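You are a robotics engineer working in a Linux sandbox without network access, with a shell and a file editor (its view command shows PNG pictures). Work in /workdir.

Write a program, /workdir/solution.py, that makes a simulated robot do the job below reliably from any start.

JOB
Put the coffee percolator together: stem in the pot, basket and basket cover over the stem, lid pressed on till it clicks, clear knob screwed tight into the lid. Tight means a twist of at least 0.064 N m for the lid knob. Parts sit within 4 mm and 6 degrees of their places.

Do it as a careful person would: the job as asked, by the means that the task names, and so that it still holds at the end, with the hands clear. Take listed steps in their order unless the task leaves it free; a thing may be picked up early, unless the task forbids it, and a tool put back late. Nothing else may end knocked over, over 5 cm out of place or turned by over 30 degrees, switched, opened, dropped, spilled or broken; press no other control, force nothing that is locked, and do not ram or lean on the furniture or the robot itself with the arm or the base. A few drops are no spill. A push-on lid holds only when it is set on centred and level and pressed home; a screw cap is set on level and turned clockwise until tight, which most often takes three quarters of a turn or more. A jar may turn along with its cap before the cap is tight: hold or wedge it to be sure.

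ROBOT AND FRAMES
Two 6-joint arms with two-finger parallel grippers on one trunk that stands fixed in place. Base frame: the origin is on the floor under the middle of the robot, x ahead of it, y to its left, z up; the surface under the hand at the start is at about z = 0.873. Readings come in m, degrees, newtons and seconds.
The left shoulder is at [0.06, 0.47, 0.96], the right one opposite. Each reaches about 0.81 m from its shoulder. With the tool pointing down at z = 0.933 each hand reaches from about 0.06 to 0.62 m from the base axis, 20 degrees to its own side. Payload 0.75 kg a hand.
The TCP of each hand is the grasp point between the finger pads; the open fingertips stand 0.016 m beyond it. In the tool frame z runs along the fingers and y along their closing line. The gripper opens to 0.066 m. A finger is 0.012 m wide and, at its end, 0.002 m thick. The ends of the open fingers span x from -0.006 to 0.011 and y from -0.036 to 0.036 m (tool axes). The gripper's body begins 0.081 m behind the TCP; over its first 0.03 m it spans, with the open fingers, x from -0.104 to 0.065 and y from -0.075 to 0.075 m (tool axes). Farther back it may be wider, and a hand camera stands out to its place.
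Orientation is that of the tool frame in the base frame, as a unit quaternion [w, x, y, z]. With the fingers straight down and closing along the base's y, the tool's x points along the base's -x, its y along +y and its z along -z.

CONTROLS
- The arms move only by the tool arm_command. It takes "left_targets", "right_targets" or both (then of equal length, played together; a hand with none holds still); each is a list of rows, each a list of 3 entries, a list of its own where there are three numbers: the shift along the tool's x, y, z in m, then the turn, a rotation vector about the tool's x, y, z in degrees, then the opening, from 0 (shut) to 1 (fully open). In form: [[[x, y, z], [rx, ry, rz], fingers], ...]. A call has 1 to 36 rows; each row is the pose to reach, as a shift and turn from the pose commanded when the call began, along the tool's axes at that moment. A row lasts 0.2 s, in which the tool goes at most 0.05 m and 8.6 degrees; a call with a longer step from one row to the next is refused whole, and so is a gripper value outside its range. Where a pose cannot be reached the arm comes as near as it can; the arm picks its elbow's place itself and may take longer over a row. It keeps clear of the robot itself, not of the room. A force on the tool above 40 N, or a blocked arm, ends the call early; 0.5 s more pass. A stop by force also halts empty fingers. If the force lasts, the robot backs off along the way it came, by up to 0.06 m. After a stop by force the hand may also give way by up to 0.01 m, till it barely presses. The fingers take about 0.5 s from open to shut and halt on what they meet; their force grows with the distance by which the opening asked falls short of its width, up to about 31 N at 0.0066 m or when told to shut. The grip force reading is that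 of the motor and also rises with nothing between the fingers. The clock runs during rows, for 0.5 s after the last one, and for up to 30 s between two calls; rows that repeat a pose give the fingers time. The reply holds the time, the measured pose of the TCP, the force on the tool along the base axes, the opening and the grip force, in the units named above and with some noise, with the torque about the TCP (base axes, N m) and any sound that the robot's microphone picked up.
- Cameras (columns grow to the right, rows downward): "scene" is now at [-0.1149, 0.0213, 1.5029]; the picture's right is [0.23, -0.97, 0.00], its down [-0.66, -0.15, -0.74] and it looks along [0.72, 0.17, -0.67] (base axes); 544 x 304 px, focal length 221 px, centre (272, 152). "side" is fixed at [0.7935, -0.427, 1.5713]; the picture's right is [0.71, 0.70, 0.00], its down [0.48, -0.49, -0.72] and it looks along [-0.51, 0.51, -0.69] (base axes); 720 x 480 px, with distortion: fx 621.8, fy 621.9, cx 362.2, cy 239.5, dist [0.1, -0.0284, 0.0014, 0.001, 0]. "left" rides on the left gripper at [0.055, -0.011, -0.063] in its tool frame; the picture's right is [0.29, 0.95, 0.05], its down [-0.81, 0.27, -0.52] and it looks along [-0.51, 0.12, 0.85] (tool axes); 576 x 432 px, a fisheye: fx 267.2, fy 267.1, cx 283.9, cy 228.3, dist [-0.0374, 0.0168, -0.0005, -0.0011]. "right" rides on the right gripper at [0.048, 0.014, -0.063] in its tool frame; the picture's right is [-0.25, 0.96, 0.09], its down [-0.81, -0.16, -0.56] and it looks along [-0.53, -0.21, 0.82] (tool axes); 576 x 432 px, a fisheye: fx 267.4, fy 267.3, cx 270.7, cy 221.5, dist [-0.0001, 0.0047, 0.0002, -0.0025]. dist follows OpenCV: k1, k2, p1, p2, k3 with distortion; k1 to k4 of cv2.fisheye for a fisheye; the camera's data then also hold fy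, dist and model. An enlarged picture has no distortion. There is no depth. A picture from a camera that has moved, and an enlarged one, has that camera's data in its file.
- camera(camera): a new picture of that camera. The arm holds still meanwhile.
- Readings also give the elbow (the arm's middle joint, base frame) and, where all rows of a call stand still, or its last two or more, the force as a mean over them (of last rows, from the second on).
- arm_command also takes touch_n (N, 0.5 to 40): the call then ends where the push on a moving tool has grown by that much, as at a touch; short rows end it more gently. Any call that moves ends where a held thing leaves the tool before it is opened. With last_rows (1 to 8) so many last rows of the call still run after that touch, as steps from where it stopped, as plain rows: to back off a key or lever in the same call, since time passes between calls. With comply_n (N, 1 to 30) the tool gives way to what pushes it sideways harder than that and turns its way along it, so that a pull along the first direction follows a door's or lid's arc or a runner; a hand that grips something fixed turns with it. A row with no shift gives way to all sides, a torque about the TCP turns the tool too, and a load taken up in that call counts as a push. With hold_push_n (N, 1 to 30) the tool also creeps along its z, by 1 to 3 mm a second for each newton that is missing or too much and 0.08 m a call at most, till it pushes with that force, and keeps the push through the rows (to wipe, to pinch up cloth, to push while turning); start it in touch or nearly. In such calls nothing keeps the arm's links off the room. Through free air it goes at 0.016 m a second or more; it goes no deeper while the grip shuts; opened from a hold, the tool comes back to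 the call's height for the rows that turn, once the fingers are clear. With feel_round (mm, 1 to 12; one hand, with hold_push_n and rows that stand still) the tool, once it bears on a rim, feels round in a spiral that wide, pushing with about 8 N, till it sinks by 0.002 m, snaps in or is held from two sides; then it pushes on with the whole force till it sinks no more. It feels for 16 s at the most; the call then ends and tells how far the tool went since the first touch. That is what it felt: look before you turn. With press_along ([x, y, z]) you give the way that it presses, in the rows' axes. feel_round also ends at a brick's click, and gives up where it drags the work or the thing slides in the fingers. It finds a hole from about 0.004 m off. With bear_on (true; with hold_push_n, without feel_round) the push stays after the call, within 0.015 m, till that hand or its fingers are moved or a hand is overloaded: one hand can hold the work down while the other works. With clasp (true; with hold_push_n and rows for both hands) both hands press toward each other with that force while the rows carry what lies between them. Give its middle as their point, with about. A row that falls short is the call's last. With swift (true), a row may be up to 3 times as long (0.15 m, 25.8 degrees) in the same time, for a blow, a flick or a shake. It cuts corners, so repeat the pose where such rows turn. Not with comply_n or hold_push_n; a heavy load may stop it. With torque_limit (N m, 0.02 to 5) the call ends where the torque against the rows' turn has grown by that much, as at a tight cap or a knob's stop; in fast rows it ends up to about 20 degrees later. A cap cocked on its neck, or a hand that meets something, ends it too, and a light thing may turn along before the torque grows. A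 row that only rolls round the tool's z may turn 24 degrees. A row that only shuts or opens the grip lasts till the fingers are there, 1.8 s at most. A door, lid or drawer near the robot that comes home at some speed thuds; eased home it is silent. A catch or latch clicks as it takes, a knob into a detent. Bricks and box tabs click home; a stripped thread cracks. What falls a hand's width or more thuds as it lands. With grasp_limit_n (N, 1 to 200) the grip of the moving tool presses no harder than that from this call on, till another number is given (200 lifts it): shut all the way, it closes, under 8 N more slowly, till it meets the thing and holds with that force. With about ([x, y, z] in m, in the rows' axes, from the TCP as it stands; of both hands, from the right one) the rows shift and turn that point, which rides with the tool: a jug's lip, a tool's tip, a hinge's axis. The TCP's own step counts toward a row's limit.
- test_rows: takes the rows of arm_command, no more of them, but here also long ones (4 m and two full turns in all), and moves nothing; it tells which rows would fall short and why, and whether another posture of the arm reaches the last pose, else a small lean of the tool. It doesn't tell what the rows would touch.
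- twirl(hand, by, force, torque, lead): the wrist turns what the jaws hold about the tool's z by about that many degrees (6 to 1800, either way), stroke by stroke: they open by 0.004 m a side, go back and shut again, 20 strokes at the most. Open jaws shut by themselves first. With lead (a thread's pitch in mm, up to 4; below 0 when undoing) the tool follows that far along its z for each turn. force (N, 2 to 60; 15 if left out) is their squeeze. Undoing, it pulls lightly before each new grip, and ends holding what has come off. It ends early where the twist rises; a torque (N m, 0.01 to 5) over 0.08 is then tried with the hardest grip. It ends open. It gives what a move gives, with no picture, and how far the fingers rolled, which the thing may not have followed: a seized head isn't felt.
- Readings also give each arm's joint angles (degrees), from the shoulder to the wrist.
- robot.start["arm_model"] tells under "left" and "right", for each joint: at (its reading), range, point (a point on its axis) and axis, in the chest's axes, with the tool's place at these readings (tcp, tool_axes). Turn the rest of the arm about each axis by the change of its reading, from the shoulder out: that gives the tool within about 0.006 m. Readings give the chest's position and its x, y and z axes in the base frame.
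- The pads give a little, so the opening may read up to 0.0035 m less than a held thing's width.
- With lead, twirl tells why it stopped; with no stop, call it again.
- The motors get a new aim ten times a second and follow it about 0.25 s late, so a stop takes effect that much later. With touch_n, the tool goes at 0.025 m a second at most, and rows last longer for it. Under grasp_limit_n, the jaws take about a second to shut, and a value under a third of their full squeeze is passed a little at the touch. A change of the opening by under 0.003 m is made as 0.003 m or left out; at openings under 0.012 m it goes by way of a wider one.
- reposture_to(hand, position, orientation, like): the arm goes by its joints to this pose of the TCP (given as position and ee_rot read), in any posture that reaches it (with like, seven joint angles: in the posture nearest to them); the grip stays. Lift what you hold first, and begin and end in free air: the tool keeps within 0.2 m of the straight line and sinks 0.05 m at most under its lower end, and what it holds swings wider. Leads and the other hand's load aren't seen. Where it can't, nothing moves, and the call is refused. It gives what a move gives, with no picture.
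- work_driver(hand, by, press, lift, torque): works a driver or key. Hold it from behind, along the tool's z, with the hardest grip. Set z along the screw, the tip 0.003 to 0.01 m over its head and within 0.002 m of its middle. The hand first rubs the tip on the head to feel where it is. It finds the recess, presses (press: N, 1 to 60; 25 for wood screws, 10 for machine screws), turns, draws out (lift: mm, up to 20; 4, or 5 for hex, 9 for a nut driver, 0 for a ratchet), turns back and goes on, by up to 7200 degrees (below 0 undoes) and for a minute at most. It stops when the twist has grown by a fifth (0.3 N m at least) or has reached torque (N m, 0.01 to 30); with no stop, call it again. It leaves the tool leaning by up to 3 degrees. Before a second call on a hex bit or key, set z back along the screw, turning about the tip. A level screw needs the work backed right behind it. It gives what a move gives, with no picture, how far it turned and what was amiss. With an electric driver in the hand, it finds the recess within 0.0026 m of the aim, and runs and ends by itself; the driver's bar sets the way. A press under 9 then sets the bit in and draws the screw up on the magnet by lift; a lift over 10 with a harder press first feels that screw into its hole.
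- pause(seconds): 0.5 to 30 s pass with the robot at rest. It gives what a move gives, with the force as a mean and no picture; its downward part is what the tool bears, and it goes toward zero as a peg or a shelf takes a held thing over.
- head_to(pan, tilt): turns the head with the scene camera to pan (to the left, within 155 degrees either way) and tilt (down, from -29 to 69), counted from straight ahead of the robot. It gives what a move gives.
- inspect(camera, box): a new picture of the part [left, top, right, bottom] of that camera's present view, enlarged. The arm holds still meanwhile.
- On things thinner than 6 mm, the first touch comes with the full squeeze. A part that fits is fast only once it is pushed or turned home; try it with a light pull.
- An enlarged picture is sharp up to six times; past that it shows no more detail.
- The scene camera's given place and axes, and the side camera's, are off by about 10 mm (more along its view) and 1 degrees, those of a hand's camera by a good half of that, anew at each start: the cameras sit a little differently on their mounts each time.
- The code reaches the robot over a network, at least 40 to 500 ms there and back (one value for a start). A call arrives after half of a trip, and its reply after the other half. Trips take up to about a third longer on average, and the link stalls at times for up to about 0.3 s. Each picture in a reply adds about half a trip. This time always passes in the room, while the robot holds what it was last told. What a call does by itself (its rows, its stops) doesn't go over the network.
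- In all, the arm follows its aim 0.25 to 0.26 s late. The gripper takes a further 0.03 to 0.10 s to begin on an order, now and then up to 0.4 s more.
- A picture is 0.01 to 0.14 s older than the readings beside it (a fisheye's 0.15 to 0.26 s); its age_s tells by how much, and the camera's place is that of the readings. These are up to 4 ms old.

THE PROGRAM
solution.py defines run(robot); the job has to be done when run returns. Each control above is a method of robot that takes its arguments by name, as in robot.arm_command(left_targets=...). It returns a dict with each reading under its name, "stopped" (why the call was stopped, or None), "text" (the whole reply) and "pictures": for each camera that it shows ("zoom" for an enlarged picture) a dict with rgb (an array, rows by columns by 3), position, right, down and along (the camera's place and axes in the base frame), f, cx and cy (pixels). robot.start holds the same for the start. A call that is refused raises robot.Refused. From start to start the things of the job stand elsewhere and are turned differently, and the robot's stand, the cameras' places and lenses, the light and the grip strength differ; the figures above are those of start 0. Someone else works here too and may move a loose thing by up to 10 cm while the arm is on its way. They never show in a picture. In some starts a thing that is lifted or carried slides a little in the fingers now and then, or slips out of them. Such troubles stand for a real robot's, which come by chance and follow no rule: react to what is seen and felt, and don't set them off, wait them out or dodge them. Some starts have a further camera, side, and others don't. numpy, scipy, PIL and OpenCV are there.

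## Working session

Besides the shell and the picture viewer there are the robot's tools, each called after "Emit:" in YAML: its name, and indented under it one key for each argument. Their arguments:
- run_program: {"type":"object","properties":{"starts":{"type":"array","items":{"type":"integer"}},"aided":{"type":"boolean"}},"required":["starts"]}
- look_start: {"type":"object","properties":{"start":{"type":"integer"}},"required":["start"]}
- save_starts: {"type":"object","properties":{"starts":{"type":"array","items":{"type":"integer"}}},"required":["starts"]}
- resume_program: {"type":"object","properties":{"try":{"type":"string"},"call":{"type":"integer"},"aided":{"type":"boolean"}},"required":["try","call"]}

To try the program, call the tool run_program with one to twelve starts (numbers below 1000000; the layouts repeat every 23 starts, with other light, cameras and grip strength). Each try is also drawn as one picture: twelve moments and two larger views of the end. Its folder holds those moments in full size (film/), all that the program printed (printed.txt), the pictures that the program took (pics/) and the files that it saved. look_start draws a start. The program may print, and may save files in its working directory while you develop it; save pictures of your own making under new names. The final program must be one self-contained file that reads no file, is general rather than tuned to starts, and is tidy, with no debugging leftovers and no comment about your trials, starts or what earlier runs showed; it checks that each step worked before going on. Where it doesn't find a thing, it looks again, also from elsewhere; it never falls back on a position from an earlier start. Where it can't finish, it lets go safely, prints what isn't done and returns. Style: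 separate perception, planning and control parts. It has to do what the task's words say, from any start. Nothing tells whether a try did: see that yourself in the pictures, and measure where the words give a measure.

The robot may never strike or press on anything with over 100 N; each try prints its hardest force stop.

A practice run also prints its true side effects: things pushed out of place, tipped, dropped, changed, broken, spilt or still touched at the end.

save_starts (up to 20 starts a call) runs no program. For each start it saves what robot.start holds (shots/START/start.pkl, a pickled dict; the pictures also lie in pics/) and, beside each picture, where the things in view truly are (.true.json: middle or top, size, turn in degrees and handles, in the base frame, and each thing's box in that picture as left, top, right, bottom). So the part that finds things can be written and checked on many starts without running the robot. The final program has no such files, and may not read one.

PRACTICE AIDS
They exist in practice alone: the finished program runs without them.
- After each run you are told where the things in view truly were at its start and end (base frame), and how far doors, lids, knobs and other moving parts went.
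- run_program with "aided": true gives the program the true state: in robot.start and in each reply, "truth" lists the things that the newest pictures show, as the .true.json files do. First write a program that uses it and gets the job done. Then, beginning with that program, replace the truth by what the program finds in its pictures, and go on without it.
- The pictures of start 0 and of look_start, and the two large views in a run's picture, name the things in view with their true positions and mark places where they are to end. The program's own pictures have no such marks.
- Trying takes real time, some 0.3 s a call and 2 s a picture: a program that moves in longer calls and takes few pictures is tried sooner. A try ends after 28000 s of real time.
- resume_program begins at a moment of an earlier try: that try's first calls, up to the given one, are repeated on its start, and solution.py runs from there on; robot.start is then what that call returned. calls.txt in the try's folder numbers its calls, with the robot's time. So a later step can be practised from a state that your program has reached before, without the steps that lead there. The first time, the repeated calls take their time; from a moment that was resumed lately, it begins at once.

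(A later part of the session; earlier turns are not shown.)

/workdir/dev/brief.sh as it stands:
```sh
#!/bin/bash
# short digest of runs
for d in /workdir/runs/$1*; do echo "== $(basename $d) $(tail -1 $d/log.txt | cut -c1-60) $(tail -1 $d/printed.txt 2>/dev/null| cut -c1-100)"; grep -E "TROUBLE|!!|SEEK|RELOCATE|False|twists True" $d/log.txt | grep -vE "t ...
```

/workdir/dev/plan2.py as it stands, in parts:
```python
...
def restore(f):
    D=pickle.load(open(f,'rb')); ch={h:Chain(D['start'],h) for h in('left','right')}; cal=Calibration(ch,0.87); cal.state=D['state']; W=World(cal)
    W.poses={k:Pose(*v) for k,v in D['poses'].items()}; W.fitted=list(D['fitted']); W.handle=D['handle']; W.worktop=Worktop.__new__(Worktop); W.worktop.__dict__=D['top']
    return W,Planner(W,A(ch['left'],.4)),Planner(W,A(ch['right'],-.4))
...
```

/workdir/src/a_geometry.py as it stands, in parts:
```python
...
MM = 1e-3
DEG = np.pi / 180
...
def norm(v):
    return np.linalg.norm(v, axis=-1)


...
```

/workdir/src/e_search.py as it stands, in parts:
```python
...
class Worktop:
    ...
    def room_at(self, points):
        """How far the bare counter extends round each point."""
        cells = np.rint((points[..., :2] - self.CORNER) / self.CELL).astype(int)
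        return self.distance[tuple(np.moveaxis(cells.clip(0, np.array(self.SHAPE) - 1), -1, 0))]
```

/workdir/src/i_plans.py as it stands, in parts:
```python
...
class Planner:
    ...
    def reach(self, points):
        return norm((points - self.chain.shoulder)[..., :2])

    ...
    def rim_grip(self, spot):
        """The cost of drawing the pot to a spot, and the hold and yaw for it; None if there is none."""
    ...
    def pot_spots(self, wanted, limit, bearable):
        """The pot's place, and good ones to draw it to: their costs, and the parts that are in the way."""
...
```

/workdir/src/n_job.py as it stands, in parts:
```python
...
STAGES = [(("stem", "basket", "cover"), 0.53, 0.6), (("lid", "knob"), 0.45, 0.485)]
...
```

Emit:
run_program:
  starts: [127,128,129,130,131,132,133,134,135,136,137,138]

```text
start 127: the program ran to its end; ended at 627 s after 316 calls; force stops 0; side effects: none; picture: runs/037_start127/film.png
truly, at the start (base frame, m): percolator pot middle [0.507, 0.025, 0.933], turned 138.0 degrees; percolator stem middle [0.313, 0.249, 0.937], turned -12.0 degrees; percolator basket middle [0.375, -0.201, 0.887], turned 11.0 degrees; basket cover middle [0.326, 0.03, 0.875], turned 18.0 degrees; percolator lid middle [0.429, 0.235, 0.881], turned -11.0 degrees; lid knob middle [0.519, -0.09, 0.879], turned 26.0 degrees; dial middle [0.553, 0.215, 0.913], turned to 0.0 degrees (shut 0.0, open 355.0); kitchen timer middle [0.553, 0.215, 0.882], turned -102.0 degrees; tea bag middle [0.581, -0.182, 0.868]; utensil drawer middle [0.434, -0.016, 0.735], slid to 0.0 (shut 0.0, open 0.36); tea bag middle [0.581, -0.247, 0.868]
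truly, at the end (base frame, m): percolator pot middle [0.339, 0.129, 0.933], turned 113.0 degrees; percolator stem middle [0.345, 0.116, 0.941], turned -47.0 degrees; percolator basket middle [0.345, 0.116, 0.956], turned 16.0 degrees; basket cover middle [0.345, 0.116, 0.984], turned 4.0 degrees; percolator lid middle [0.344, 0.117, 1.01], turned -54.0 degrees; lid knob middle [0.344, 0.117, 1.035], turned 108.0 degrees; enamel mug middle [0.566, -0.392, 0.905], turned 169.0 degrees; dial middle [0.553, 0.215, 0.913], turned to 0.0 degrees (shut 0.0, open 355.0); kitchen timer middle [0.553, 0.215, 0.882], turned -102.0 degrees; tea bag middle [0.581, -0.247, 0.868]
truly, parts that move: dial turns from 0 (shut) to 355 (open) degrees: 0 at the start, 0 to 0 on the way, 0 at the end; utensil drawer slides from 0 (shut) to 360 (open) mm: 0 at the start, 0 to 0 on the way, 0 at the end

start 128: the program ran to its end; ended at 472 s after 247 calls; force stops 0; side effects: none; picture: runs/037_start128/film.png
truly, at the start (base frame, m): percolator pot middle [0.496, -0.05, 0.939], turned -75.0 degrees; percolator stem middle [0.363, 0.243, 0.943], turned 66.0 degrees; percolator basket middle [0.33, -0.113, 0.893], turned 173.0 degrees; basket cover middle [0.36, 0.081, 0.88], turned -65.0 degrees; percolator lid middle [0.474, 0.282, 0.887], turned 101.0 degrees; lid knob middle [0.447, 0.177, 0.885], turned -39.0 degrees; tea bag middle [0.575, -0.168, 0.873]; tea bag middle [0.568, -0.232, 0.873]; utensil drawer middle [0.444, 0.012, 0.74], slid to 0.0 (shut 0.0, open 0.36)
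truly, at the end (base frame, m): percolator pot middle [0.338, 0.085, 0.939], turned -93.0 degrees; percolator stem middle [0.338, 0.097, 0.947], turned 21.0 degrees; percolator basket middle [0.338, 0.096, 0.962], turned 180.0 degrees; basket cover middle [0.338, 0.096, 0.991], turned -103.0 degrees; percolator lid middle [0.338, 0.098, 1.018], turned 57.0 degrees; lid knob middle [0.338, 0.098, 1.043], turned -97.0 degrees; enamel mug middle [0.578, -0.341, 0.911], turned -150.0 degrees; enamel mug middle [0.601, -0.479, 0.911], turned -133.0 degrees; tea bag middle [0.568, -0.232, 0.873]
truly, parts that move: utensil drawer slides from 0 (shut) to 360 (open) mm: 0 at the start, 0 to 0 on the way, 0 at the end; dial turns from 0 (shut) to 355 (open) degrees: 0 at the start, 0 to 0 on the way, 0 at the end

start 129: the program ran to its end; ended at 532 s after 262 calls; force stops 0; side effects: none; picture: runs/037_start129/film.png
truly, at the start (base frame, m): percolator pot middle [0.539, 0.056, 0.943], turned -81.0 degrees; percolator stem middle [0.288, 0.31, 0.947], turned -164.0 degrees; percolator basket middle [0.409, 0.313, 0.897], turned -50.0 degrees; basket cover middle [0.312, 0.177, 0.884], turned -46.0 degrees; percolator lid middle [0.398, -0.025, 0.891], turned -136.0 degrees; lid knob middle [0.401, 0.227, 0.889], turned -34.0 degrees; dial middle [0.551, 0.299, 0.922], turned to 0.0 degrees (shut 0.0, open 355.0); kitchen timer middle [0.551, 0.299, 0.892], turned -47.0 degrees; pepper shaker middle [0.621, 0.343, 0.919], turned -94.0 degrees; utensil drawer middle [0.44, 0.078, 0.745], slid to 0.0 (shut 0.0, open 0.36)
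truly, at the end (base frame, m): percolator pot middle [0.435, 0.231, 0.943], turned -165.0 degrees; percolator stem middle [0.447, 0.236, 0.951], turned 12.0 degrees; percolator basket middle [0.446, 0.236, 0.965], turned 146.0 degrees; basket cover middle [0.446, 0.236, 0.993], turned -110.0 degrees; percolator lid middle [0.448, 0.235, 1.02], turned 170.0 degrees; lid knob middle [0.448, 0.235, 1.044], turned 86.0 degrees; dial middle [0.551, 0.299, 0.922], turned to 0.0 degrees (shut 0.0, open 355.0); kitchen timer middle [0.551, 0.299, 0.892], turned -47.0 degrees; pepper shaker middle [0.621, 0.343, 0.919], turned -94.0 degrees; dish brush middle [0.62, 0.424, 0.895], turned 7.0 degrees
truly, parts that move: dial turns from 0 (shut) to 355 (open) degrees: 0 at the start, 0 to 0 on the way, 0 at the end; utensil drawer slides from 0 (shut) to 360 (open) mm: 0 at the start, 0 to 0 on the way, 0 at the end

start 130: the program ran to its end; ended at 603 s after 283 calls; force stops 0; side effects: none; picture: runs/037_start130/film.png
truly, at the start (base frame, m): percolator pot middle [0.59, 0.018, 0.944], turned -24.0 degrees; percolator stem middle [0.379, 0.158, 0.948], turned -89.0 degrees; percolator basket middle [0.483, 0.263, 0.898], turned -80.0 degrees; basket cover middle [0.396, 0.061, 0.886], turned 73.0 degrees; percolator lid middle [0.45, -0.245, 0.893], turned 68.0 degrees; lid knob middle [0.384, -0.036, 0.89], turned -172.0 degrees
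truly, at the end (base frame, m): percolator pot middle [0.425, 0.204, 0.944], turned -55.0 degrees; percolator stem middle [0.417, 0.214, 0.951], turned -140.0 degrees; percolator basket middle [0.417, 0.215, 0.966], turned -118.0 degrees; basket cover middle [0.417, 0.214, 0.994], turned 69.0 degrees; percolator lid middle [0.418, 0.214, 1.02], turned 22.0 degrees; lid knob middle [0.418, 0.214, 1.044], turned 87.0 degrees; enamel mug middle [0.594, -0.38, 0.918], turned -167.0 degrees
truly, parts that move: dial turns from 0 (shut) to 355 (open) degrees: 0 at the start, 0 to 0 on the way, 0 at the end; utensil drawer slides from 0 (shut) to 360 (open) mm: 0 at the start, 0 to 0 on the way, 0 at the end

start 131: the program ran to its end; ended at 351 s after 203 calls; force stops 0; side effects: none; picture: runs/037_start131/film.png
truly, at the start (base frame, m): percolator pot middle [0.54, 0.197, 0.928], turned -9.0 degrees; percolator stem middle [0.361, 0.329, 0.932], turned -126.0 degrees; percolator basket middle [0.457, 0.056, 0.884], turned -43.0 degrees; basket cover middle [0.363, 0.191, 0.871], turned 138.0 degrees; percolator lid middle [0.492, 0.316, 0.878], turned 109.0 degrees; lid knob middle [0.585, 0.029, 0.876], turned -131.0 degrees; dial middle [0.618, 0.382, 0.909], turned to 0.0 degrees (shut 0.0, open 355.0); kitchen timer middle [0.618, 0.382, 0.879], turned -76.0 degrees; pepper shaker middle [0.708, 0.422, 0.905], turned -77.0 degrees; dish brush middle [0.657, 0.468, 0.881], turned 13.0 degrees; turner middle [0.433, 0.209, 0.71], turned -79.0 degrees; wooden spoon middle [0.334, 0.196, 0.708], turned -75.0 degrees
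truly, at the end (base frame, m): percolator pot middle [0.558, 0.185, 0.928], turned -9.0 degrees; percolator stem middle [0.546, 0.187, 0.936], turned -143.0 degrees; percolator basket middle [0.546, 0.187, 0.95], turned -19.0 degrees; basket cover middle [0.546, 0.187, 0.978], turned 148.0 degrees; percolator lid middle [0.546, 0.187, 1.004], turned 151.0 degrees; lid knob middle [0.546, 0.187, 1.031], turned -131.0 degrees; dial middle [0.618, 0.382, 0.909], turned to 0.0 degrees (shut 0.0, open 355.0); kitchen timer middle [0.618, 0.382, 0.879], turned -76.0 degrees
truly, parts that move: dial turns from 0 (shut) to 355 (open) degrees: 0 at the start, 0 to 0 on the way, 0 at the end; utensil drawer slides from 0 (shut) to 360 (open) mm: 66.1 at the start, 66.1 to 66.1 on the way, 66.1 at the end
Not done: the knob is not screwed tight; the left arm has no clear way

start 132: the program ran to its end; ended at 951 s after 432 calls; force stops 0; side effects: none; picture: runs/037_start132/film.png
truly, at the start (base frame, m): percolator pot middle [0.465, 0.137, 0.94], turned -56.0 degrees; percolator stem middle [0.273, 0.356, 0.944], turned 99.0 degrees; percolator basket middle [0.465, 0.377, 0.893], turned 106.0 degrees; basket cover middle [0.334, 0.138, 0.88], turned -85.0 degrees; percolator lid middle [0.453, -0.095, 0.887], turned -117.0 degrees; lid knob middle [0.364, 0.033, 0.885], turned -130.0 degrees; dial middle [0.591, 0.406, 0.918], turned to 0.0 degrees (shut 0.0, open 355.0); kitchen timer middle [0.591, 0.406, 0.887], turned -34.0 degrees; utensil drawer middle [0.452, 0.146, 0.74], slid to 0.0 (shut 0.0, open 0.36); pepper shaker middle [0.639, 0.457, 0.912], turned -75.0 degrees
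truly, at the end (base frame, m): percolator pot middle [0.409, 0.19, 0.94], turned -77.0 degrees; percolator stem middle [0.405, 0.202, 0.948], turned 139.0 degrees; percolator basket middle [0.405, 0.202, 0.963], turned 7.0 degrees; basket cover middle [0.405, 0.202, 0.991], turned -94.0 degrees; percolator lid middle [0.406, 0.203, 1.018], turned -136.0 degrees; lid knob middle [0.406, 0.203, 1.043], turned -44.0 degrees; dial middle [0.591, 0.406, 0.918], turned to 0.0 degrees (shut 0.0, open 355.0); kitchen timer middle [0.591, 0.406, 0.887], turned -34.0 degrees; pepper shaker middle [0.639, 0.457, 0.912], turned -75.0 degrees; dish brush middle [0.586, 0.502, 0.89], turned 15.0 degrees
truly, parts that move: dial turns from 0 (shut) to 355 (open) degrees: 0 at the start, 0 to 0 on the way, 0 at the end; utensil drawer slides from 0 (shut) to 360 (open) mm: 0 at the start, 0 to 0 on the way, 0 at the end

start 133: the program ran to its end; ended at 397 s after 211 calls; force stops 0; side effects: none; picture: runs/037_start133/film.png
truly, at the start (base frame, m): percolator pot middle [0.497, 0.078, 0.926], turned -74.0 degrees; percolator stem middle [0.342, 0.259, 0.93], turned 69.0 degrees; percolator basket middle [0.441, 0.278, 0.882], turned -16.0 degrees; basket cover middle [0.373, 0.153, 0.869], turned -92.0 degrees; percolator lid middle [0.461, -0.08, 0.876], turned -111.0 degrees; lid knob middle [0.341, 0.037, 0.874], turned 86.0 degrees; dial middle [0.626, 0.249, 0.908], turned to 0.0 degrees (shut 0.0, open 355.0); tea bag middle [0.592, -0.162, 0.863]; kitchen timer middle [0.626, 0.249, 0.877], turned -50.0 degrees; utensil drawer middle [0.453, 0.011, 0.73], slid to 0.0 (shut 0.0, open 0.36); tea bag middle [0.589, -0.227, 0.863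]
truly, at the end (base frame, m): percolator pot middle [0.398, 0.172, 0.926], turned -101.0 degrees; percolator stem middle [0.399, 0.184, 0.933], turned 52.0 degrees; percolator basket middle [0.4, 0.184, 0.947], turned -32.0 degrees; basket cover middle [0.4, 0.184, 0.975], turned -82.0 degrees; percolator lid middle [0.4, 0.184, 1.0], turned -108.0 degrees; lid knob middle [0.4, 0.184, 1.023], turned -164.0 degrees; enamel mug middle [0.62, -0.321, 0.901], turned 152.0 degrees; enamel mug middle [0.633, -0.472, 0.901], turned -130.0 degrees; dial middle [0.626, 0.249, 0.908], turned to 0.0 degrees (shut 0.0, open 355.0)
truly, parts that move: dial turns from 0 (shut) to 355 (open) degrees: 0 at the start, 0 to 0 on the way, 0 at the end; utensil drawer slides from 0 (shut) to 360 (open) mm: 0 at the start, 0 to 0 on the way, 0 at the end; spray bottle trigger turns from 0 (shut) to 20 (open) degrees: -0 at the start, -0 to -0 on the way, -0 at the end

start 134: the program ran to its end; ended at 538 s after 274 calls; force stops 0; side effects: none; picture: runs/037_start134/film.png
truly, at the start (base frame, m): percolator pot middle [0.575, 0.068, 0.945], turned -166.0 degrees; percolator stem middle [0.403, 0.252, 0.949], turned -94.0 degrees; percolator basket middle [0.532, 0.216, 0.899], turned 80.0 degrees; basket cover middle [0.392, 0.117, 0.887], turned 70.0 degrees; percolator lid middle [0.505, -0.178, 0.893], turned -126.0 degrees; lid knob middle [0.399, 0.016, 0.891], turned -4.0 degrees; wooden spoon middle [0.341, 0.116, 0.724], turned -84.0 degrees; tea strainer middle [0.392, -0.181, 0.74], turned -76.0 degrees; utensil drawer middle [0.438, 0.005, 0.747], slid to 0.0679 (shut 0.0, open 0.36); turner middle [0.442, 0.113, 0.726],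 turned -88.0 degrees
truly, at the end (base frame, m): percolator pot middle [0.412, 0.21, 0.945], turned 178.0 degrees; percolator stem middle [0.425, 0.208, 0.953], turned -155.0 degrees; percolator basket middle [0.425, 0.208, 0.967], turned 32.0 degrees; basket cover middle [0.425, 0.208, 0.995], turned 32.0 degrees; percolator lid middle [0.425, 0.21, 1.022], turned -116.0 degrees; lid knob middle [0.425, 0.21, 1.046], turned -144.0 degrees
truly, parts that move: utensil drawer slides from 0 (shut) to 360 (open) mm: 67.9 at the start, 67.9 to 67.9 on the way, 67.9 at the end; dial turns from 0 (shut) to 355 (open) degrees: 0 at the start, 0 to 0 on the way, 0 at the end; spray bottle trigger turns from 0 (shut) to 20 (open) degrees: -0 at the start, -0 to -0 on the way, -0 at the end

start 135: the program ran to its end; ended at 774 s after 328 calls; force stops 0; side effects: none; picture: runs/037_start135/film.png
truly, at the start (base frame, m): percolator pot middle [0.556, -0.002, 0.936], turned -83.0 degrees; percolator stem middle [0.441, 0.132, 0.94], turned -109.0 degrees; percolator basket middle [0.543, 0.203, 0.892], turned -17.0 degrees; basket cover middle [0.41, 0.027, 0.88], turned -5.0 degrees; percolator lid middle [0.44, -0.22, 0.886], turned 36.0 degrees; lid knob middle [0.466, -0.134, 0.884], turned 41.0 degrees
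truly, at the end (base frame, m): percolator pot middle [0.456, 0.177, 0.936], turned -99.0 degrees; percolator stem middle [0.458, 0.189, 0.943], turned -109.0 degrees; percolator basket middle [0.458, 0.188, 0.957], turned -25.0 degrees; basket cover middle [0.457, 0.188, 0.984], turned -27.0 degrees; percolator lid middle [0.458, 0.189, 1.01], turned 51.0 degrees; lid knob middle [0.458, 0.189, 1.033], turned -175.0 degrees; enamel mug middle [0.589, -0.459, 0.909], turned 149.0 degrees; tea bag middle [0.625, -0.334, 0.874]
truly, parts that move: dial turns from 0 (shut) to 355 (open) degrees: 0 at the start, 0 to 0 on the way, 0 at the end; utensil drawer slides from 0 (shut) to 360 (open) mm: 0 at the start, 0 to 0 on the way, 0 at the end

start 136: the program ran to its end; ended at 544 s after 294 calls; force stops 0; side effects: none; picture: runs/037_start136/film.png
truly, at the start (base frame, m): percolator pot middle [0.421, 0.043, 0.947], turned 99.0 degrees; percolator stem middle [0.312, 0.018, 0.951], turned -31.0 degrees; percolator basket middle [0.361, -0.139, 0.901], turned 179.0 degrees; basket cover middle [0.328, 0.188, 0.888], turned -93.0 degrees; percolator lid middle [0.457, 0.198, 0.895], turned 35.0 degrees; lid knob middle [0.539, -0.015, 0.893], turned 86.0 degrees; tea bag middle [0.547, -0.199, 0.882]; tea bag middle [0.54, -0.264, 0.882]; utensil drawer middle [0.417, -0.019, 0.749], slid to 0.0 (shut 0.0, open 0.36); dial middle [0.621, 0.183, 0.926], turned to 0.0 degrees (shut 0.0, open 355.0); kitchen timer middle [0.621, 0.183, 0.896], turned -92.0 degrees
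truly, at the end (base frame, m): percolator pot middle [0.337, 0.132, 0.947], turned 71.0 degrees; percolator stem middle [0.334, 0.121, 0.954], turned -38.0 degrees; percolator basket middle [0.334, 0.121, 0.969], turned 163.0 degrees; basket cover middle [0.334, 0.121, 0.997], turned -111.0 degrees; percolator lid middle [0.333, 0.12, 1.023], turned -14.0 degrees; lid knob middle [0.333, 0.12, 1.048], turned 177.0 degrees; tea bag middle [0.54, -0.264, 0.882]; enamel mug middle [0.572, -0.511, 0.917], turned -133.0 degrees; tea bag middle [0.547, -0.199, 0.882]; enamel mug middle [0.624, -0.388, 0.917], turned -164.0 degrees
truly, parts that move: utensil drawer slides from 0 (shut) to 360 (open) mm: 0 at the start, 0 to 0 on the way, 0 at the end; dial turns from 0 (shut) to 355 (open) degrees: 0 at the start, 0 to 0 on the way, 0 at the end

start 137: the program ran to its end; ended at 551 s after 267 calls; force stops 0; side effects: none; picture: runs/037_start137/film.png
truly, at the start (base frame, m): percolator pot middle [0.532, -0.007, 0.939], turned 30.0 degrees; percolator stem middle [0.428, 0.218, 0.942], turned -114.0 degrees; percolator basket middle [0.561, 0.216, 0.893], turned 69.0 degrees; basket cover middle [0.407, 0.113, 0.881], turned -17.0 degrees; percolator lid middle [0.439, -0.178, 0.887], turned -24.0 degrees; lid knob middle [0.338, -0.1, 0.885], turned -43.0 degrees; dial middle [0.697, 0.149, 0.919], turned to 0.0 degrees (shut 0.0, open 355.0)
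truly, at the end (base frame, m): percolator pot middle [0.448, 0.22, 0.939], turned -4.0 degrees; percolator stem middle [0.435, 0.221, 0.946], turned 159.0 degrees; percolator basket middle [0.435, 0.222, 0.961], turned 36.0 degrees; basket cover middle [0.435, 0.222, 0.988], turned -16.0 degrees; percolator lid middle [0.435, 0.221, 1.015], turned -13.0 degrees; lid knob middle [0.435, 0.221, 1.039], turned 148.0 degrees; enamel mug middle [0.583, -0.543, 0.908], turned -141.0 degrees; tea bag middle [0.584, -0.294, 0.874]; enamel mug middle [0.617, -0.421, 0.908], turned 129.0 degrees; tea bag middle [0.599, -0.231, 0.874]
truly, parts that move: dial turns from 0 (shut) to 355 (open) degrees: 0 at the start, 0 to 0 on the way, 0 at the end; utensil drawer slides from 0 (shut) to 360 (open) mm: 0 at the start, 0 to 0 on the way, 0 at the end

start 138: the program ran to its end; ended at 583 s after 308 calls; force stops 0; side effects: none; picture: runs/037_start138/film.png
truly, at the start (base frame, m): percolator pot middle [0.541, 0.065, 0.941], turned -45.0 degrees; percolator stem middle [0.358, 0.275, 0.945], turned -163.0 degrees; percolator basket middle [0.449, -0.141, 0.896], turned 26.0 degrees; basket cover middle [0.395, 0.147, 0.883], turned -98.0 degrees; percolator lid middle [0.489, 0.288, 0.89], turned -48.0 degrees; lid knob middle [0.339, 0.007, 0.888], turned 55.0 degrees; tea bag middle [0.582, -0.167, 0.877]; tea bag middle [0.572, -0.231, 0.877]; utensil drawer middle [0.419, 0.023, 0.744], slid to 0.0425 (shut 0.0, open 0.36); tea strainer middle [0.342, -0.152, 0.735], turned -86.0 degrees; wooden spoon middle [0.343, 0.15, 0.72], turned -94.0 degrees; dial middle [0.667, 0.213, 0.921], turned to 0.0 degrees (shut 0.0, open 355.0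)
truly, at the end (base frame, m): percolator pot middle [0.394, 0.164, 0.941], turned -92.0 degrees; percolator stem middle [0.395, 0.176, 0.949], turned 170.0 degrees; percolator basket middle [0.395, 0.176, 0.963], turned 17.0 degrees; basket cover middle [0.395, 0.176, 0.991], turned -156.0 degrees; percolator lid middle [0.394, 0.177, 1.017], turned -117.0 degrees; lid knob middle [0.394, 0.177, 1.041], turned -100.0 degrees; enamel mug middle [0.551, -0.372, 0.912], turned 152.0 degrees; enamel mug middle [0.599, -0.527, 0.912], turned -112.0 degrees; tea bag middle [0.572, -0.231, 0.877]
truly, parts that move: utensil drawer slides from 0 (shut) to 360 (open) mm: 42.5 at the start, 42.5 to 42.5 on the way, 42.5 at the end; dial turns from 0 (shut) to 355 (open) degrees: 0 at the start, 0 to 0 on the way, 0 at the end
```

```bash
cd /workdir; dev/brief.sh 037 16
```

```text
== 037_start127 [316 627s] END 
[313 618s]   twists True 34 [7, 7, 7, 7, 6, 8, 11, 8, 8, 9, 8, 8, 8, 13, 26, 30]
== 037_start128 [247 472s] END 
[244 463s]   twists True 26 [8, 7, 11, 7, 12, 6, 10, 10, 10, 8, 13, 7, 13, 13, 20, 28]
== 037_start129 [262 532s] END 
[39 106s] TROUBLE the pot is not where it was expected
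[41 111s] SEEK  pot False
[41 111s] SEEK_IN_POT  pot
[259 521s]   twists True 30 [9, 8, 9, 8, 9, 14, 9, 6, 12, 7, 12, 15, 24, 18, 22, 20]
== 037_start130 [283 603s] END 
[280 595s]   twists True 24 [8, 14, 10, 12, 5, 12, 10, 11, 11, 11, 12, 9, 8, 14, 29, 26]
== 037_start131 [203 351s] END Not done: the knob is not screwed tight; the left arm has no clear way
[190 326s] TROUBLE the left arm has no clear way
== 037_start132 [432 951s] END 
[80 200s]   lower False miss [-1.8  1.8 -5.4] depth 82.0 q [36.9 21.2 74.9  3.8 69.6 -3.6]
[305 647s] TROUBLE the knob is not where it was expected
[307 652s] SEEK  knob True
[330 720s] TROUBLE the knob is not where it was expected
[332 724s] SEEK  knob True
[429 942s]   twists True 23 [10, 11, 12, 6, 11, 9, 6, 10, 9, 10, 10, 13, 10, 12, 23, 35]
== 037_start133 [211 397s] END 
[207 385s]   twists True 32 [8, 4, 4, 7, 9, 7, 10, 9, 5, 12, 9, 8, 5, 15, 20, 24]
== 037_start134 [274 538s] END 
[39 93s] TROUBLE the pot is not where it was expected
[41 96s] SEEK  pot False
[41 96s] SEEK_IN_POT  pot
[60 153s] TROUBLE the stem is not where it was expected
[62 156s] SEEK  stem False
[271 530s]   twists True 26 [11, 10, 12, 11, 1, 9, 9, 7, 8, 9, 11, 10, 8, 12, 25, 28]
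== 037_start135 [328 774s] END 
[69 197s] TROUBLE the basket has slipped
[71 201s] SEEK  basket True
[325 763s]   twists True 29 [10, 7, 7, 9, 9, 8, 9, 10, 7, 9, 7, 6, 7, 17, 25, 24]
== 037_start136 [294 544s] END 
[290 532s]   twists True 31 [12, 12, 7, 8, 6, 5, 9, 11, 7, 11, 8, 12, 9, 18, 29, 28]
== 037_start137 [267 551s] END 
[264 541s]   twists True 28 [3, 7, 7, 8, 7, 10, 8, 9, 7, 10, 7, 9, 6, 17, 29, 27]
== 037_start138 [308 583s] END 
[223 425s] TROUBLE the knob is not where it was expected
[225 430s] SEEK  knob False
[305 575s]   twists True 27 [7, 9, 9, 8, 7, 10, 10, 10, 9, 11, 6, 12, 12, 19, 33, 34]
```

```bash
cd /workdir; tail -42 runs/037_start131/log.txt | cut -c1-190; grep -n "POT\|pot_move\|plan" runs/037_start131/log.txt | cut -c1-160 | head -20
```

```text
[143 255s]   took gap 35.3 pitch 20 q [ 13.5  17.8 100.   18.4  52.  -66.2]
[145 257s]   v42 lid sc 0.85 sh 0.84 lk 1.50 r8 d [-0.2 -0.1  0.4] tilt [-0.   0.2]
[145 257s] SET_IN left lid
[147 263s]   v43 pot sc 0.84 sh 0.51 lk 1.35 r15 d [-0.3  0.5 -0.2] tilt [ 0.1 -0.1]
[147 263s]   aim [  0.    0.  133.4] potz 0.3
[148 263s]   v44 lid sc 0.80 sh 0.84 lk 1.44 r8 d [-0.1 -0.1 -0. ] tilt [ 0.4 -0.2]
[150 267s]   v45 lid sc 0.79 sh 0.84 lk 1.39 r8 d [ 0.2  0.1 -0.2] tilt [0.2 0.1]
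[152 270s]   settle [-0.3 -0.3  0.2]
[159 277s]   settle [ 0.7 -1.8  0.3]
[160 279s]   lower True miss [ 0.4  0.7 -1.5] depth 7.7 q [31.6 26.8 60.4 -3.3 71.7  3.7]
[160 279s] PRESS_HOME left
[163 283s] !! snap None
[164 284s] LET_GO left 0.06
[166 288s] TAKE left knob -0.17453292519943295 [[1000.    0.    0.]
 [   0. 1000.    0.]
 [   0.    0. 1000.]]
[168 293s]   v46 knob sc 0.69 sh 1.00 lk 0.71 r15 d [-0.9 -0.   0.6] tilt [ 0.5 -0.1]
[169 295s]   settle [-1.3 -0.1 -2.9]
[174 301s]   settle [-0.5  0.8  0.8]
[176 304s]   took gap 29.2 pitch 45 q [ 48.7  51.9  51.7 -40.9  44.1  60.7]
[178 306s]   v47 knob sc 0.76 sh 0.88 lk 0.00 r8 d [-0.   0.   0.2] tilt [ 0.4 -0.5]
[178 306s] SET_IN left knob
[180 311s]   v48 lid sc 0.82 sh 0.87 lk 1.46 r15 d [ 0.7 -0.9  0.8] tilt [-0.1 -0. ]
[181 311s]   v49 lid sc 0.82 sh 0.83 lk 1.47 r5 d [-0.3  0.   0.2] tilt [-0.1 -0. ]
[181 311s]   aim [ -0.3   0.  158.7] potz 0.9
[182 311s]   v50 knob sc 0.82 sh 0.88 lk 0.00 r8 d [ 0.1 -0.1  0. ] tilt [-0.3 -0.1]
[185 317s]   settle [ 0.8 -0.4  1.6]
[187 319s]   settle [0.6 0.  0.9]
[188 321s]   lower True miss [-0.3 -0.  -0.4] depth 3.0 q [ 38.3  14.   86.6 -32.9  40.4  46.6]
[188 321s] LET_GO left 0.06
[190 326s] TROUBLE the left arm has no clear way
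[190 326s] RECOVER 
[192 330s] TROUBLE the left arm has no clear way
[192 330s] RECOVER 
[194 334s] TROUBLE the left arm has no clear way
[194 334s] RECOVER 
[196 337s] TROUBLE the left arm has no clear way
[196 337s] RECOVER 
[198 340s] TROUBLE the left arm has no clear way
[198 340s] RECOVER 
[200 343s] TROUBLE the left arm has no clear way
[203 351s] END
97:[125 223s] DRAW_POT left [540.  180.  859.4]
```

```bash
cd /workdir; sed -n '/^\[2[2-9][0-9] /,/^\[35[0-9] /p' runs/037_start132/log.txt | cut -c1-170 | head -70
```

```text
[236 506s]   twists False 32 [16, 13, 13, 7, 16, 12, 11, 9, 11, 14, 15, 12, 11, 10, 20, 6]
[240 527s]   v52 lid sc 0.73 sh 0.92 lk 1.25 r10 d [-0.7  1.1 -0.1] tilt [ 0.2 -0.1]
[246 537s]   settle [-0.7 -0.  -0.6]
[248 540s] TURN_KNOB left 9
[267 569s]   twists False 48 [9, 11, 13, 9, 13, 13, 9, 11, 8, 9, 17, 12, 11, 12, 8, 10]
[271 590s]   v53 lid sc 0.70 sh 0.92 lk 1.20 r10 d [-0.4  0.6  0.1] tilt [ 0.2 -0. ]
[273 594s]   settle [ 0.3 -0.1 -1.5]
[275 597s] TURN_KNOB left 18
[294 626s]   twists False 64 [20, 12, 11, 15, 22, 15, 14, 14, 11, 10, 17, 12, 17, 15, 12, 14]
[298 632s]   v54 lid sc 0.89 sh 0.93 lk 1.57 r8 d [-1.2  0.8  0.3] tilt [0.1 0.1]
[298 632s] PUT_ASIDE 
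[298 632s] SET_DOWN left [380.  380.  869.1]
[300 639s]   v55 knob sc 0.32 sh 0.85 lk 0.72 r8 d [0.9 0.4 3. ] tilt [-1.6  0.7]
[301 639s]   v56 knob sc 0.30 sh 0.87 lk 0.61 r16 d [5.  4.7 6.7] tilt [6.  4.3]
[302 642s] LET_GO left
[305 647s]   v57 knob sc 0.37 sh 1.00 lk 0.38 r15 d [5.3 5.4 9.5] tilt [ 0.8 -1.9]
[305 647s] TROUBLE the knob is not where it was expected
[305 647s] RECOVER 
[307 652s] SEEK  knob True
[307 652s] FACE left [379.2 378.1 883.8] knob
[310 661s]   v58 find knob left rests 1 None
[310 661s] FACE left [379.7 378.5 884.6] knob
[312 666s]   v59 examine knob sc 0.65 sh 1.00 [379.4 378.3 885.1] tilt 90 way 11
[312 666s] RELOCATE  knob [418.1 207.5 869.5]
[312 666s] TAKE left knob -2.9670597283903604 [[ 751.5 -192.1  631.1]
 [ 147.1  981.4  123.5]
 [-643.1    0.   765.8]]
[315 696s]   v60 knob sc 0.64 sh 1.00 lk 1.14 r15 d [1.7 1.1 0.8] tilt [56.2 11. ]
[316 698s]   settle [ 0.8  1.7 -0.3]
[318 702s]   settle [ 0.8 -0.  -0.3]
[320 705s]   took gap 30.0 pitch -20 q [  12.2   16.2  102.6    8.2   82.8 -149.5]
[322 707s]   v61 knob sc 0.37 sh 0.86 lk 0.90 r8 d [0.6 2.6 2.1] tilt [39.7  9.2]
[323 707s]   v62 knob sc 0.38 sh 0.86 lk 0.92 r16 d [0.6 2.5 2.1] tilt [39.5 10. ]
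[323 707s] SET_DOWN left [380.  372.  869.1]
[325 712s]   v63 knob sc 0.38 sh 0.88 lk 0.11 r8 d [-0.5  1.4  2.5] tilt [4.  6.4]
[326 712s]   v64 knob sc 0.39 sh 1.00 lk 0.48 r16 d [-18.8  -9.1 -35.4] tilt [-0.4  6.2]
[327 716s] LET_GO left
[330 720s]   v65 knob sc 0.39 sh 1.00 lk 0.41 r15 d [-12.   -7.5 -26.2] tilt [-0.6  1.1]
[330 720s] TROUBLE the knob is not where it was expected
[330 720s] RECOVER 
[332 724s] SEEK  knob True
[332 724s] FACE left [382.7 371.2 883.8] knob
[335 731s]   v66 find knob left rests 1 None
[335 731s] FACE left [381.1 363.6 884.6] knob
[337 735s]   v67 examine knob sc 0.73 sh 1.00 [381.7 372.2 887. ] tilt 52 way 6
[337 735s] RELOCATE  knob [418.1 207.5 869.5]
[337 735s] TAKE left knob -2.9670597283903604 [[ 612.5 -111.9  782.5]
 [  68.9  993.7   88.1]
 [-787.5    0.   616.4]]
[339 757s]   v68 knob sc 0.74 sh 1.00 lk 1.68 r15 d [ 0.2 -0.6 -1.3] tilt [44.   5.4]
[340 760s]   settle [ 0.6 -1.1  0.3]
[341 762s]   settle [-0.5 -0.5 -0.2]
[343 765s]   took gap 30.4 pitch -25 q [  13.3   22.1   95.6    8.2   91.5 -153.5]
[345 767s]   v69 knob sc 0.74 sh 0.85 lk 1.75 r8 d [-0.2  1.   1.1] tilt [44.5  5.7]
[345 767s] SET_DOWN left [380.  372.  869.1]
[347 772s]   v70 knob sc 0.76 sh 0.83 lk 0.53 r8 d [ 0.7 -0.  -1.1] tilt [-0.4 -0.6]
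[348 775s] LET_GO left
[351 779s]   v71 knob sc 0.82 sh 1.00 lk 0.12 r15 d [ 0.5 -0.5  0.1] tilt [-0.2  0.7]
```

```bash
cd /workdir; sed -n '/^\[1[6-9][0-9] /,/^\[236 /p' runs/037_start132/log.txt | cut -c1-170 | head -40; sed -n 1,32p runs/037_start131/log.txt | cut -c1-170; sed -n 92,104p runs/037_start131/log.txt | cut -c1-170; ls runs/037_start131 | head -20; cat dev/plan2.py | head -30; cat dev/map.py
```

```text
[161 368s]   settle [ 0.9 -0.2  1. ]
[163 371s]   took gap 30.4 pitch 5 q [53.9 35.8 68.   1.7 72.4 14.4]
[165 373s]   v46 knob sc 0.66 sh 0.86 lk 1.35 r8 d [-1.  -0.1  0.5] tilt [ 0.7 -0.1]
[165 373s] SET_IN left knob
[167 379s]   v47 lid sc 0.84 sh 0.99 lk 1.51 r15 d [0.6 0.3 1.1] tilt [0.2 0. ]
[168 379s]   v48 lid sc 0.83 sh 0.99 lk 1.50 r5 d [-0.1  0.1  0.3] tilt [0.  0.1]
[168 379s]   aim [ -0.1   0.1 165.2] potz 0.4
[169 379s]   v49 knob sc 0.73 sh 0.87 lk 1.09 r8 d [-0.4  0.   0.3] tilt [ 0.2 -0.6]
[171 387s]   settle [-0.1 -0.1  1.4]
[178 396s]   settle [ 0.2 -0.6 -0.9]
[179 398s]   lower True miss [-1.1  0.8 -2.7] depth 3.1 q [36.6 12.6 73.5  1.2 88.7 16.9]
[179 398s] LET_GO left 0.06
[183 409s]   v50 lid sc 0.78 sh 0.97 lk 1.34 r10 d [0.9 0.1 0.4] tilt [0.2 0.1]
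[185 413s]   settle [ 0.5 -0.3  0.2]
[187 416s] TURN_KNOB left 9
[206 446s]   twists False 16 [9, 13, 18, 13, 19, 11, 10, 14, 7, 9, 9, 8, 12, 15, 10, 13]
[210 466s]   v51 lid sc 0.75 sh 0.92 lk 1.27 r10 d [-0.3  0.1  0.3] tilt [ 0.2 -0.1]
[215 474s]   settle [ 0.2 -0.6  0.4]
[217 477s] TURN_KNOB left 9
[236 506s]   twists False 32 [16, 13, 13, 7, 16, 12, 11, 9, 11, 14, 15, 12, 11, 10, 20, 6]
[0 0s] SURVEY 
[8 4s]   v0 find pot scene rests 1 lk 1.25 [547.5 196.  844.1] 1.00
[8 4s]   v0 find stem scene rests 1 lk 1.17 [376.4 328.6 848.6] 1.00
[8 4s]   v0 find lid scene rests 1 lk 1.32 [509.4 313.1 848.1] 1.00
[8 4s]   v0 find basket scene rests 1 lk 1.27 [476.6  51.3 838.2] 1.00
[8 4s]   v0 find cover scene rests 1 lk 1.48 [380.9 190.1 842.5] 1.00
[8 4s] CALIBRATE left 6
[10 13s]   fingers 0.93
[12 15s]   fingers 0.76
[12 15s] FACE left [368.6 315.4 936.2] stem
[14 19s]   v1 stem sc 0.81 sh 1.00 lk 1.37 r50 d [ 0.  22.2 -1.6] tilt [-1.8 -2. ]
[15 19s]   v2 lid sc 0.83 sh 1.00 lk 1.49 r32 d [-0.9  3.8  0.4] tilt [-0.1 -0.1]
[16 19s]   v3 pot sc 0.88 sh 1.00 lk 1.43 r29 d [-1.7 -1.2  0.3] tilt [-0.1 -0. ]
[16 19s] FACE left [357.3 186.3 874.7] cover
[18 28s]   v4 cover sc 0.75 sh 1.00 lk 1.40 r22 d [-0.2 -3.2 -4.2] tilt [-1.1  0.9]
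[19 28s]   v5 stem sc 0.71 sh 0.48 lk 1.16 r15 d [-1.7  0.8  1.7] tilt [-0.1  0.6]
[19 28s] FACE left [494.4 308.7 869.3] lid
[21 33s]   v6 lid sc 0.85 sh 1.00 lk 1.53 r18 d [-3.7 -0.5  0.8] tilt [0.3 0.2]
[22 33s]   v7 stem sc 0.75 sh 0.47 lk 1.31 r15 d [ 0.2 -0.4  0.7] tilt [ 0.1 -0.1]
[22 33s] FACE left [525.9 188.6 924.3] pot
[24 38s]   v8 pot sc 0.70 sh 0.98 lk 1.19 r18 d [-3.  -0.5 -0.1] tilt [-0.2  0.7]
[25 38s]   v9 stem sc 0.68 sh 1.00 lk 1.13 r15 d [ 0.7 -0.4 -0.4] tilt [-0.2  0. ]
[26 38s]   v10 lid sc 0.88 sh 0.80 lk 1.57 r15 d [-0.1  0.1 -0. ] tilt [ 0.  -0.1]
[26 38s] FACE left [450.7  48.3 880.1] basket
[28 46s]   v11 basket sc 0.89 sh 1.00 lk 1.54 r19 d [-0.8 -0.1  0.6] tilt [0.3 0.2]
[28 46s] FACE left [356.9 324.2 929.1] stem
[30 54s]   v12 stem sc 0.75 sh 1.00 lk 1.30 r15 d [-0.5  0.3  0.7] tilt [0.2 0.1]
[31 54s]   v13 lid sc 0.85 sh 1.00 lk 1.52 r15 d [-0.1  0.3 -0.2] tilt [ 0. -0.]
[36 63s]   v14 find knob scene rests 1 lk 1.44 [575.9  20.5 862.7] 1.00
[36 63s] FACE left [579.5  20.6 873.4] knob
[38 76s]   v15 examine knob sc 0.65 sh 1.00 [576.2  22.  876. ] tilt 1 way -2
[38 76s] TAKE left stem -0.17453292519943295 [[1000.    0.    0.]
[121 219s] LET_GO left 0.06
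[123 223s] SEATED left cover
[124 223s]   v37 pot sc 0.84 sh 0.66 lk 1.42 r15 d [ 0.2 -0.3  0.1] tilt [ 0.2 -0.2]
[125 223s]   v38 cover sc 0.82 sh 0.79 lk 1.45 r8 d [ 1.1 -0.7  0.6] tilt [ 0.2 -0.1]
[125 223s]   seated cover True
[125 223s] DRAW_POT left [540.  180.  859.4]
[125 223s] TAKE left pot 0.17453292519943295
[127 228s]   v39 pot sc 0.79 sh 0.40 lk 1.25 r15 d [-0.8  0.3  0.4] tilt [-0.3 -0.1]
[128 229s]   settle [-1.5 -1.  -1.9]
[129 232s]   settle [-0.1 -0.1  0.2]
[131 234s]   took gap 3.2 pitch 15 q [ 31.   22.2  72.7 -12.7  72.8  44.8]
[134 240s] LET_GO left
[137 243s]   v40 pot sc 0.79 sh 0.40 lk 1.22 r20 d [-1.   0.   0.8] tilt [ 0.1 -0.1]
calls.txt
film
film.png
log.txt
pics
printed.txt
solution.py
state_c038.pkl
state_c068.pkl
state_c070.pkl
state_c095.pkl
state_c097.pkl
state_c123.pkl
state_c125.pkl
state_c137.pkl
state_c166.pkl
state_c190.pkl
state_c192.pkl
state_c194.pkl
state_c196.pkl
from lib import *
class A:
    def __init__(s,ch,y): s.chain=ch; s.q=ch.inverse(Pose([0.28,y,1.15],attitude(0,0))); s.gap=0.04
def restore(f):
    D=pickle.load(open(f,'rb')); ch={h:Chain(D['start'],h) for h in('left','right')}; cal=Calibration(ch,0.87); cal.state=D['state']; W=World(cal)
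    W.poses={k:Pose(*v) for k,v in D['poses'].items()}; W.fitted=list(D['fitted']); W.handle=D['handle']; W.worktop=Worktop.__new__(Worktop); W.worktop.__dict__=D['top']
    return W,Planner(W,A(ch['left'],.4)),Planner(W,A(ch['right'],-.4))
def pit(h): return round(np.arctan2(-h.pose.axis[0],-h.pose.axis[2])/DEG)
class Fake:
    "stands in for a Hand: does every move at once"
    def __init__(s,p,tag,o): s.planner,s.tag,s.o,s.W=p,tag,o,p.world; s.load=None; s.calibrated=tag=='L'; s.arm=p.arm
    def park(s): pass
    def calibrate(s,n): s.calibrated=True
    def pick(s,k,g): s.load=k; s.h=g[0]; s.c=s.planner.grip(k)[0]; del s.W.poses[k]
    def set_down(s,sp): s.o.append(f'[{s.tag} {s.load} p{pit(s.h)} >{sp[0]:.2f},{sp[1]:.2f}]'); s.W.put(s.load,Pose(sp)); s.load=None
    def draw_pot(s,sp):
        c,g=s.planner.rim_grip(sp)
        if not g: raise Trouble('no rim grip')
        s.o.append(f"[{s.tag} pot c{c:.1f} {s.planner.reach(s.W.poses['pot'].p):.2f}>{s.planner.reach(sp):.2f} p{pit(g[0])}]"); s.W.put('pot',Pose(sp))
    def set_in(s,k): s.o.append(f'{k[:3]} c{s.c:.1f} p{pit(s.h)}'+(f' d{s.planner.fitting(k,s.h)[2]/MM:.0f}' if k=='basket' else ''))
    def press_home(s): return True
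    def let_go(s,r): s.W.put(s.load,s.W.seat(s.load)); s.load=None
    def seated(s,k): return True
def simulate(W,L,R):
    o=[]; J=Job.__new__(Job); J.world=W; J.hands=J.worker,J.helper=[Fake(L,'L',o),Fake(R,'R',o)]; J.moved=[]
    for i in range(16):
        k=next((k for k in ORDER if k not in W.fitted),None)
        if k is None or k not in W.poses: break
        try:
            J.fetch(k)
from plan2 import *
ims=[]
for pat in sys.argv[1:]:
  for f in sorted(glob.glob(f'/workdir/runs/{pat}*/state_survey.pkl')):
    W,L,R=restore(f); T=W.worktop; im=cv2.resize(np.dstack([(T.distance>0)*200+30]*3).astype(np.uint8),None,fx=2,fy=2); px=lambda p:tuple(((p[:2]-T.CORNER)/T.CELL*2)[::-1].astype(int))
    for c in T.clutter: cv2.circle(im,px(c),1+int((c[4]-W.counter)/0.04),(255,120,0),-1)
    for k in W.poses:
        for t in tubes_of(W,k): cv2.circle(im,px(np.array(t)),int(t[3]/T.CELL*2),(0,0,255),1)
    im=im[::-1,::-1].copy(); cv2.putText(im,f.split('/')[-2],(5,15),0,0.5,(0,255,255)); ims.append(im)
mont(ims,min(3,len(ims)),440,'/workdir/view/m.png')
```

```bash
cd /workdir/dev; python3 map.py 037_start131; cat > /tmp/a.py <<'EOF'
import sys; sys.path.insert(0,'/workdir/dev')
from plan2 import *
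for f,st in (('state_c038',0),('state_c125',1)):
    W,L,R=restore(f'/workdir/runs/037_start131/{f}.pkl')
    print(f,W.fitted,{k:np.round(v.p/MM) for k,v in W.poses.items()},W.handle/DEG, W.worktop.room_at(W.poses['pot'].p))
    n,w,l=STAGES[st]
    for c,s,b in L.pot_spots(w,l,l+0.01): print(round(c,2),s/MM,round(float(L.reach(s)),3),b,round(L.rim_grip(s)[0],2) if norm(s-W.poses['pot'].p) else '')
EOF
python3 /tmp/a.py
```

```text
state_c038 [] {'pot': array([523., 192., 859.]), 'stem': array([357., 324., 859.]), 'lid': array([488., 310., 859.]), 'basket': array([450.,  49., 859.]), 'cover': array([358., 185., 859.]), 'knob': array([578.,  21., 860.])} -12.0 0.061513193
0.0 [522.866 192.012 859.351] 0.54 [] 
0.0 [522.866 192.012 859.351] 0.54 [] 
0.71 [564.    188.    859.351] 0.577 [] 0.2
0.94 [548.    148.    859.351] 0.585 [] 0.28
2.89 [532.    108.    859.351] 0.595 ['basket', 'knob'] 0.27
5.95 [604.    212.    859.351] 0.602 [] 0.37
6.08 [596.    164.    859.351] 0.617 [] 0.38
6.34 [636.    180.    859.351] 0.645 [] 0.78
6.62 [636.    140.    859.351] 0.664 [] 1.26
6.75 [676.    164.    859.351] 0.688 [] 2.86
6.94 [676.    124.    859.351] 0.706 [] 3.51
7.14 [580.    124.    859.351] 0.625 ['knob'] 0.53
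7.15 [716.    148.    859.351] 0.731 [] 4.99
state_c125 ['stem', 'basket', 'cover'] {'pot': array([523., 192., 860.]), 'lid': array([488., 310., 859.]), 'knob': array([578.,  21., 860.]), 'stem': array([523., 191., 863.]), 'basket': array([525., 191., 926.]), 'cover': array([524., 191., 966.])} -12.0 0.061513193
6.98 [522.898 191.799 859.687] 0.54 [] 
6.2 [540.    180.    859.351] 0.561 [] 0.16
6.44 [580.    196.    859.351] 0.588 [] 0.31
6.63 [572.    156.    859.351] 0.601 [] 0.4
6.73 [620.    212.    859.351] 0.617 [] 0.48
6.8 [612.    172.    859.351] 0.627 [] 0.53
7.12 [652.    180.    859.351] 0.659 [] 1.11
7.2 [548.    124.    859.351] 0.598 [] 0.39
7.29 [644.    140.    859.351] 0.671 [] 1.6
7.4 [604.    132.    859.351] 0.64 [] 0.71
7.49 [684.    156.    859.351] 0.699 [] 3.24
7.66 [676.    116.    859.351] 0.71 [] 3.71
7.74 [540.     84.    859.351] 0.616 ['knob'] 0.48
```

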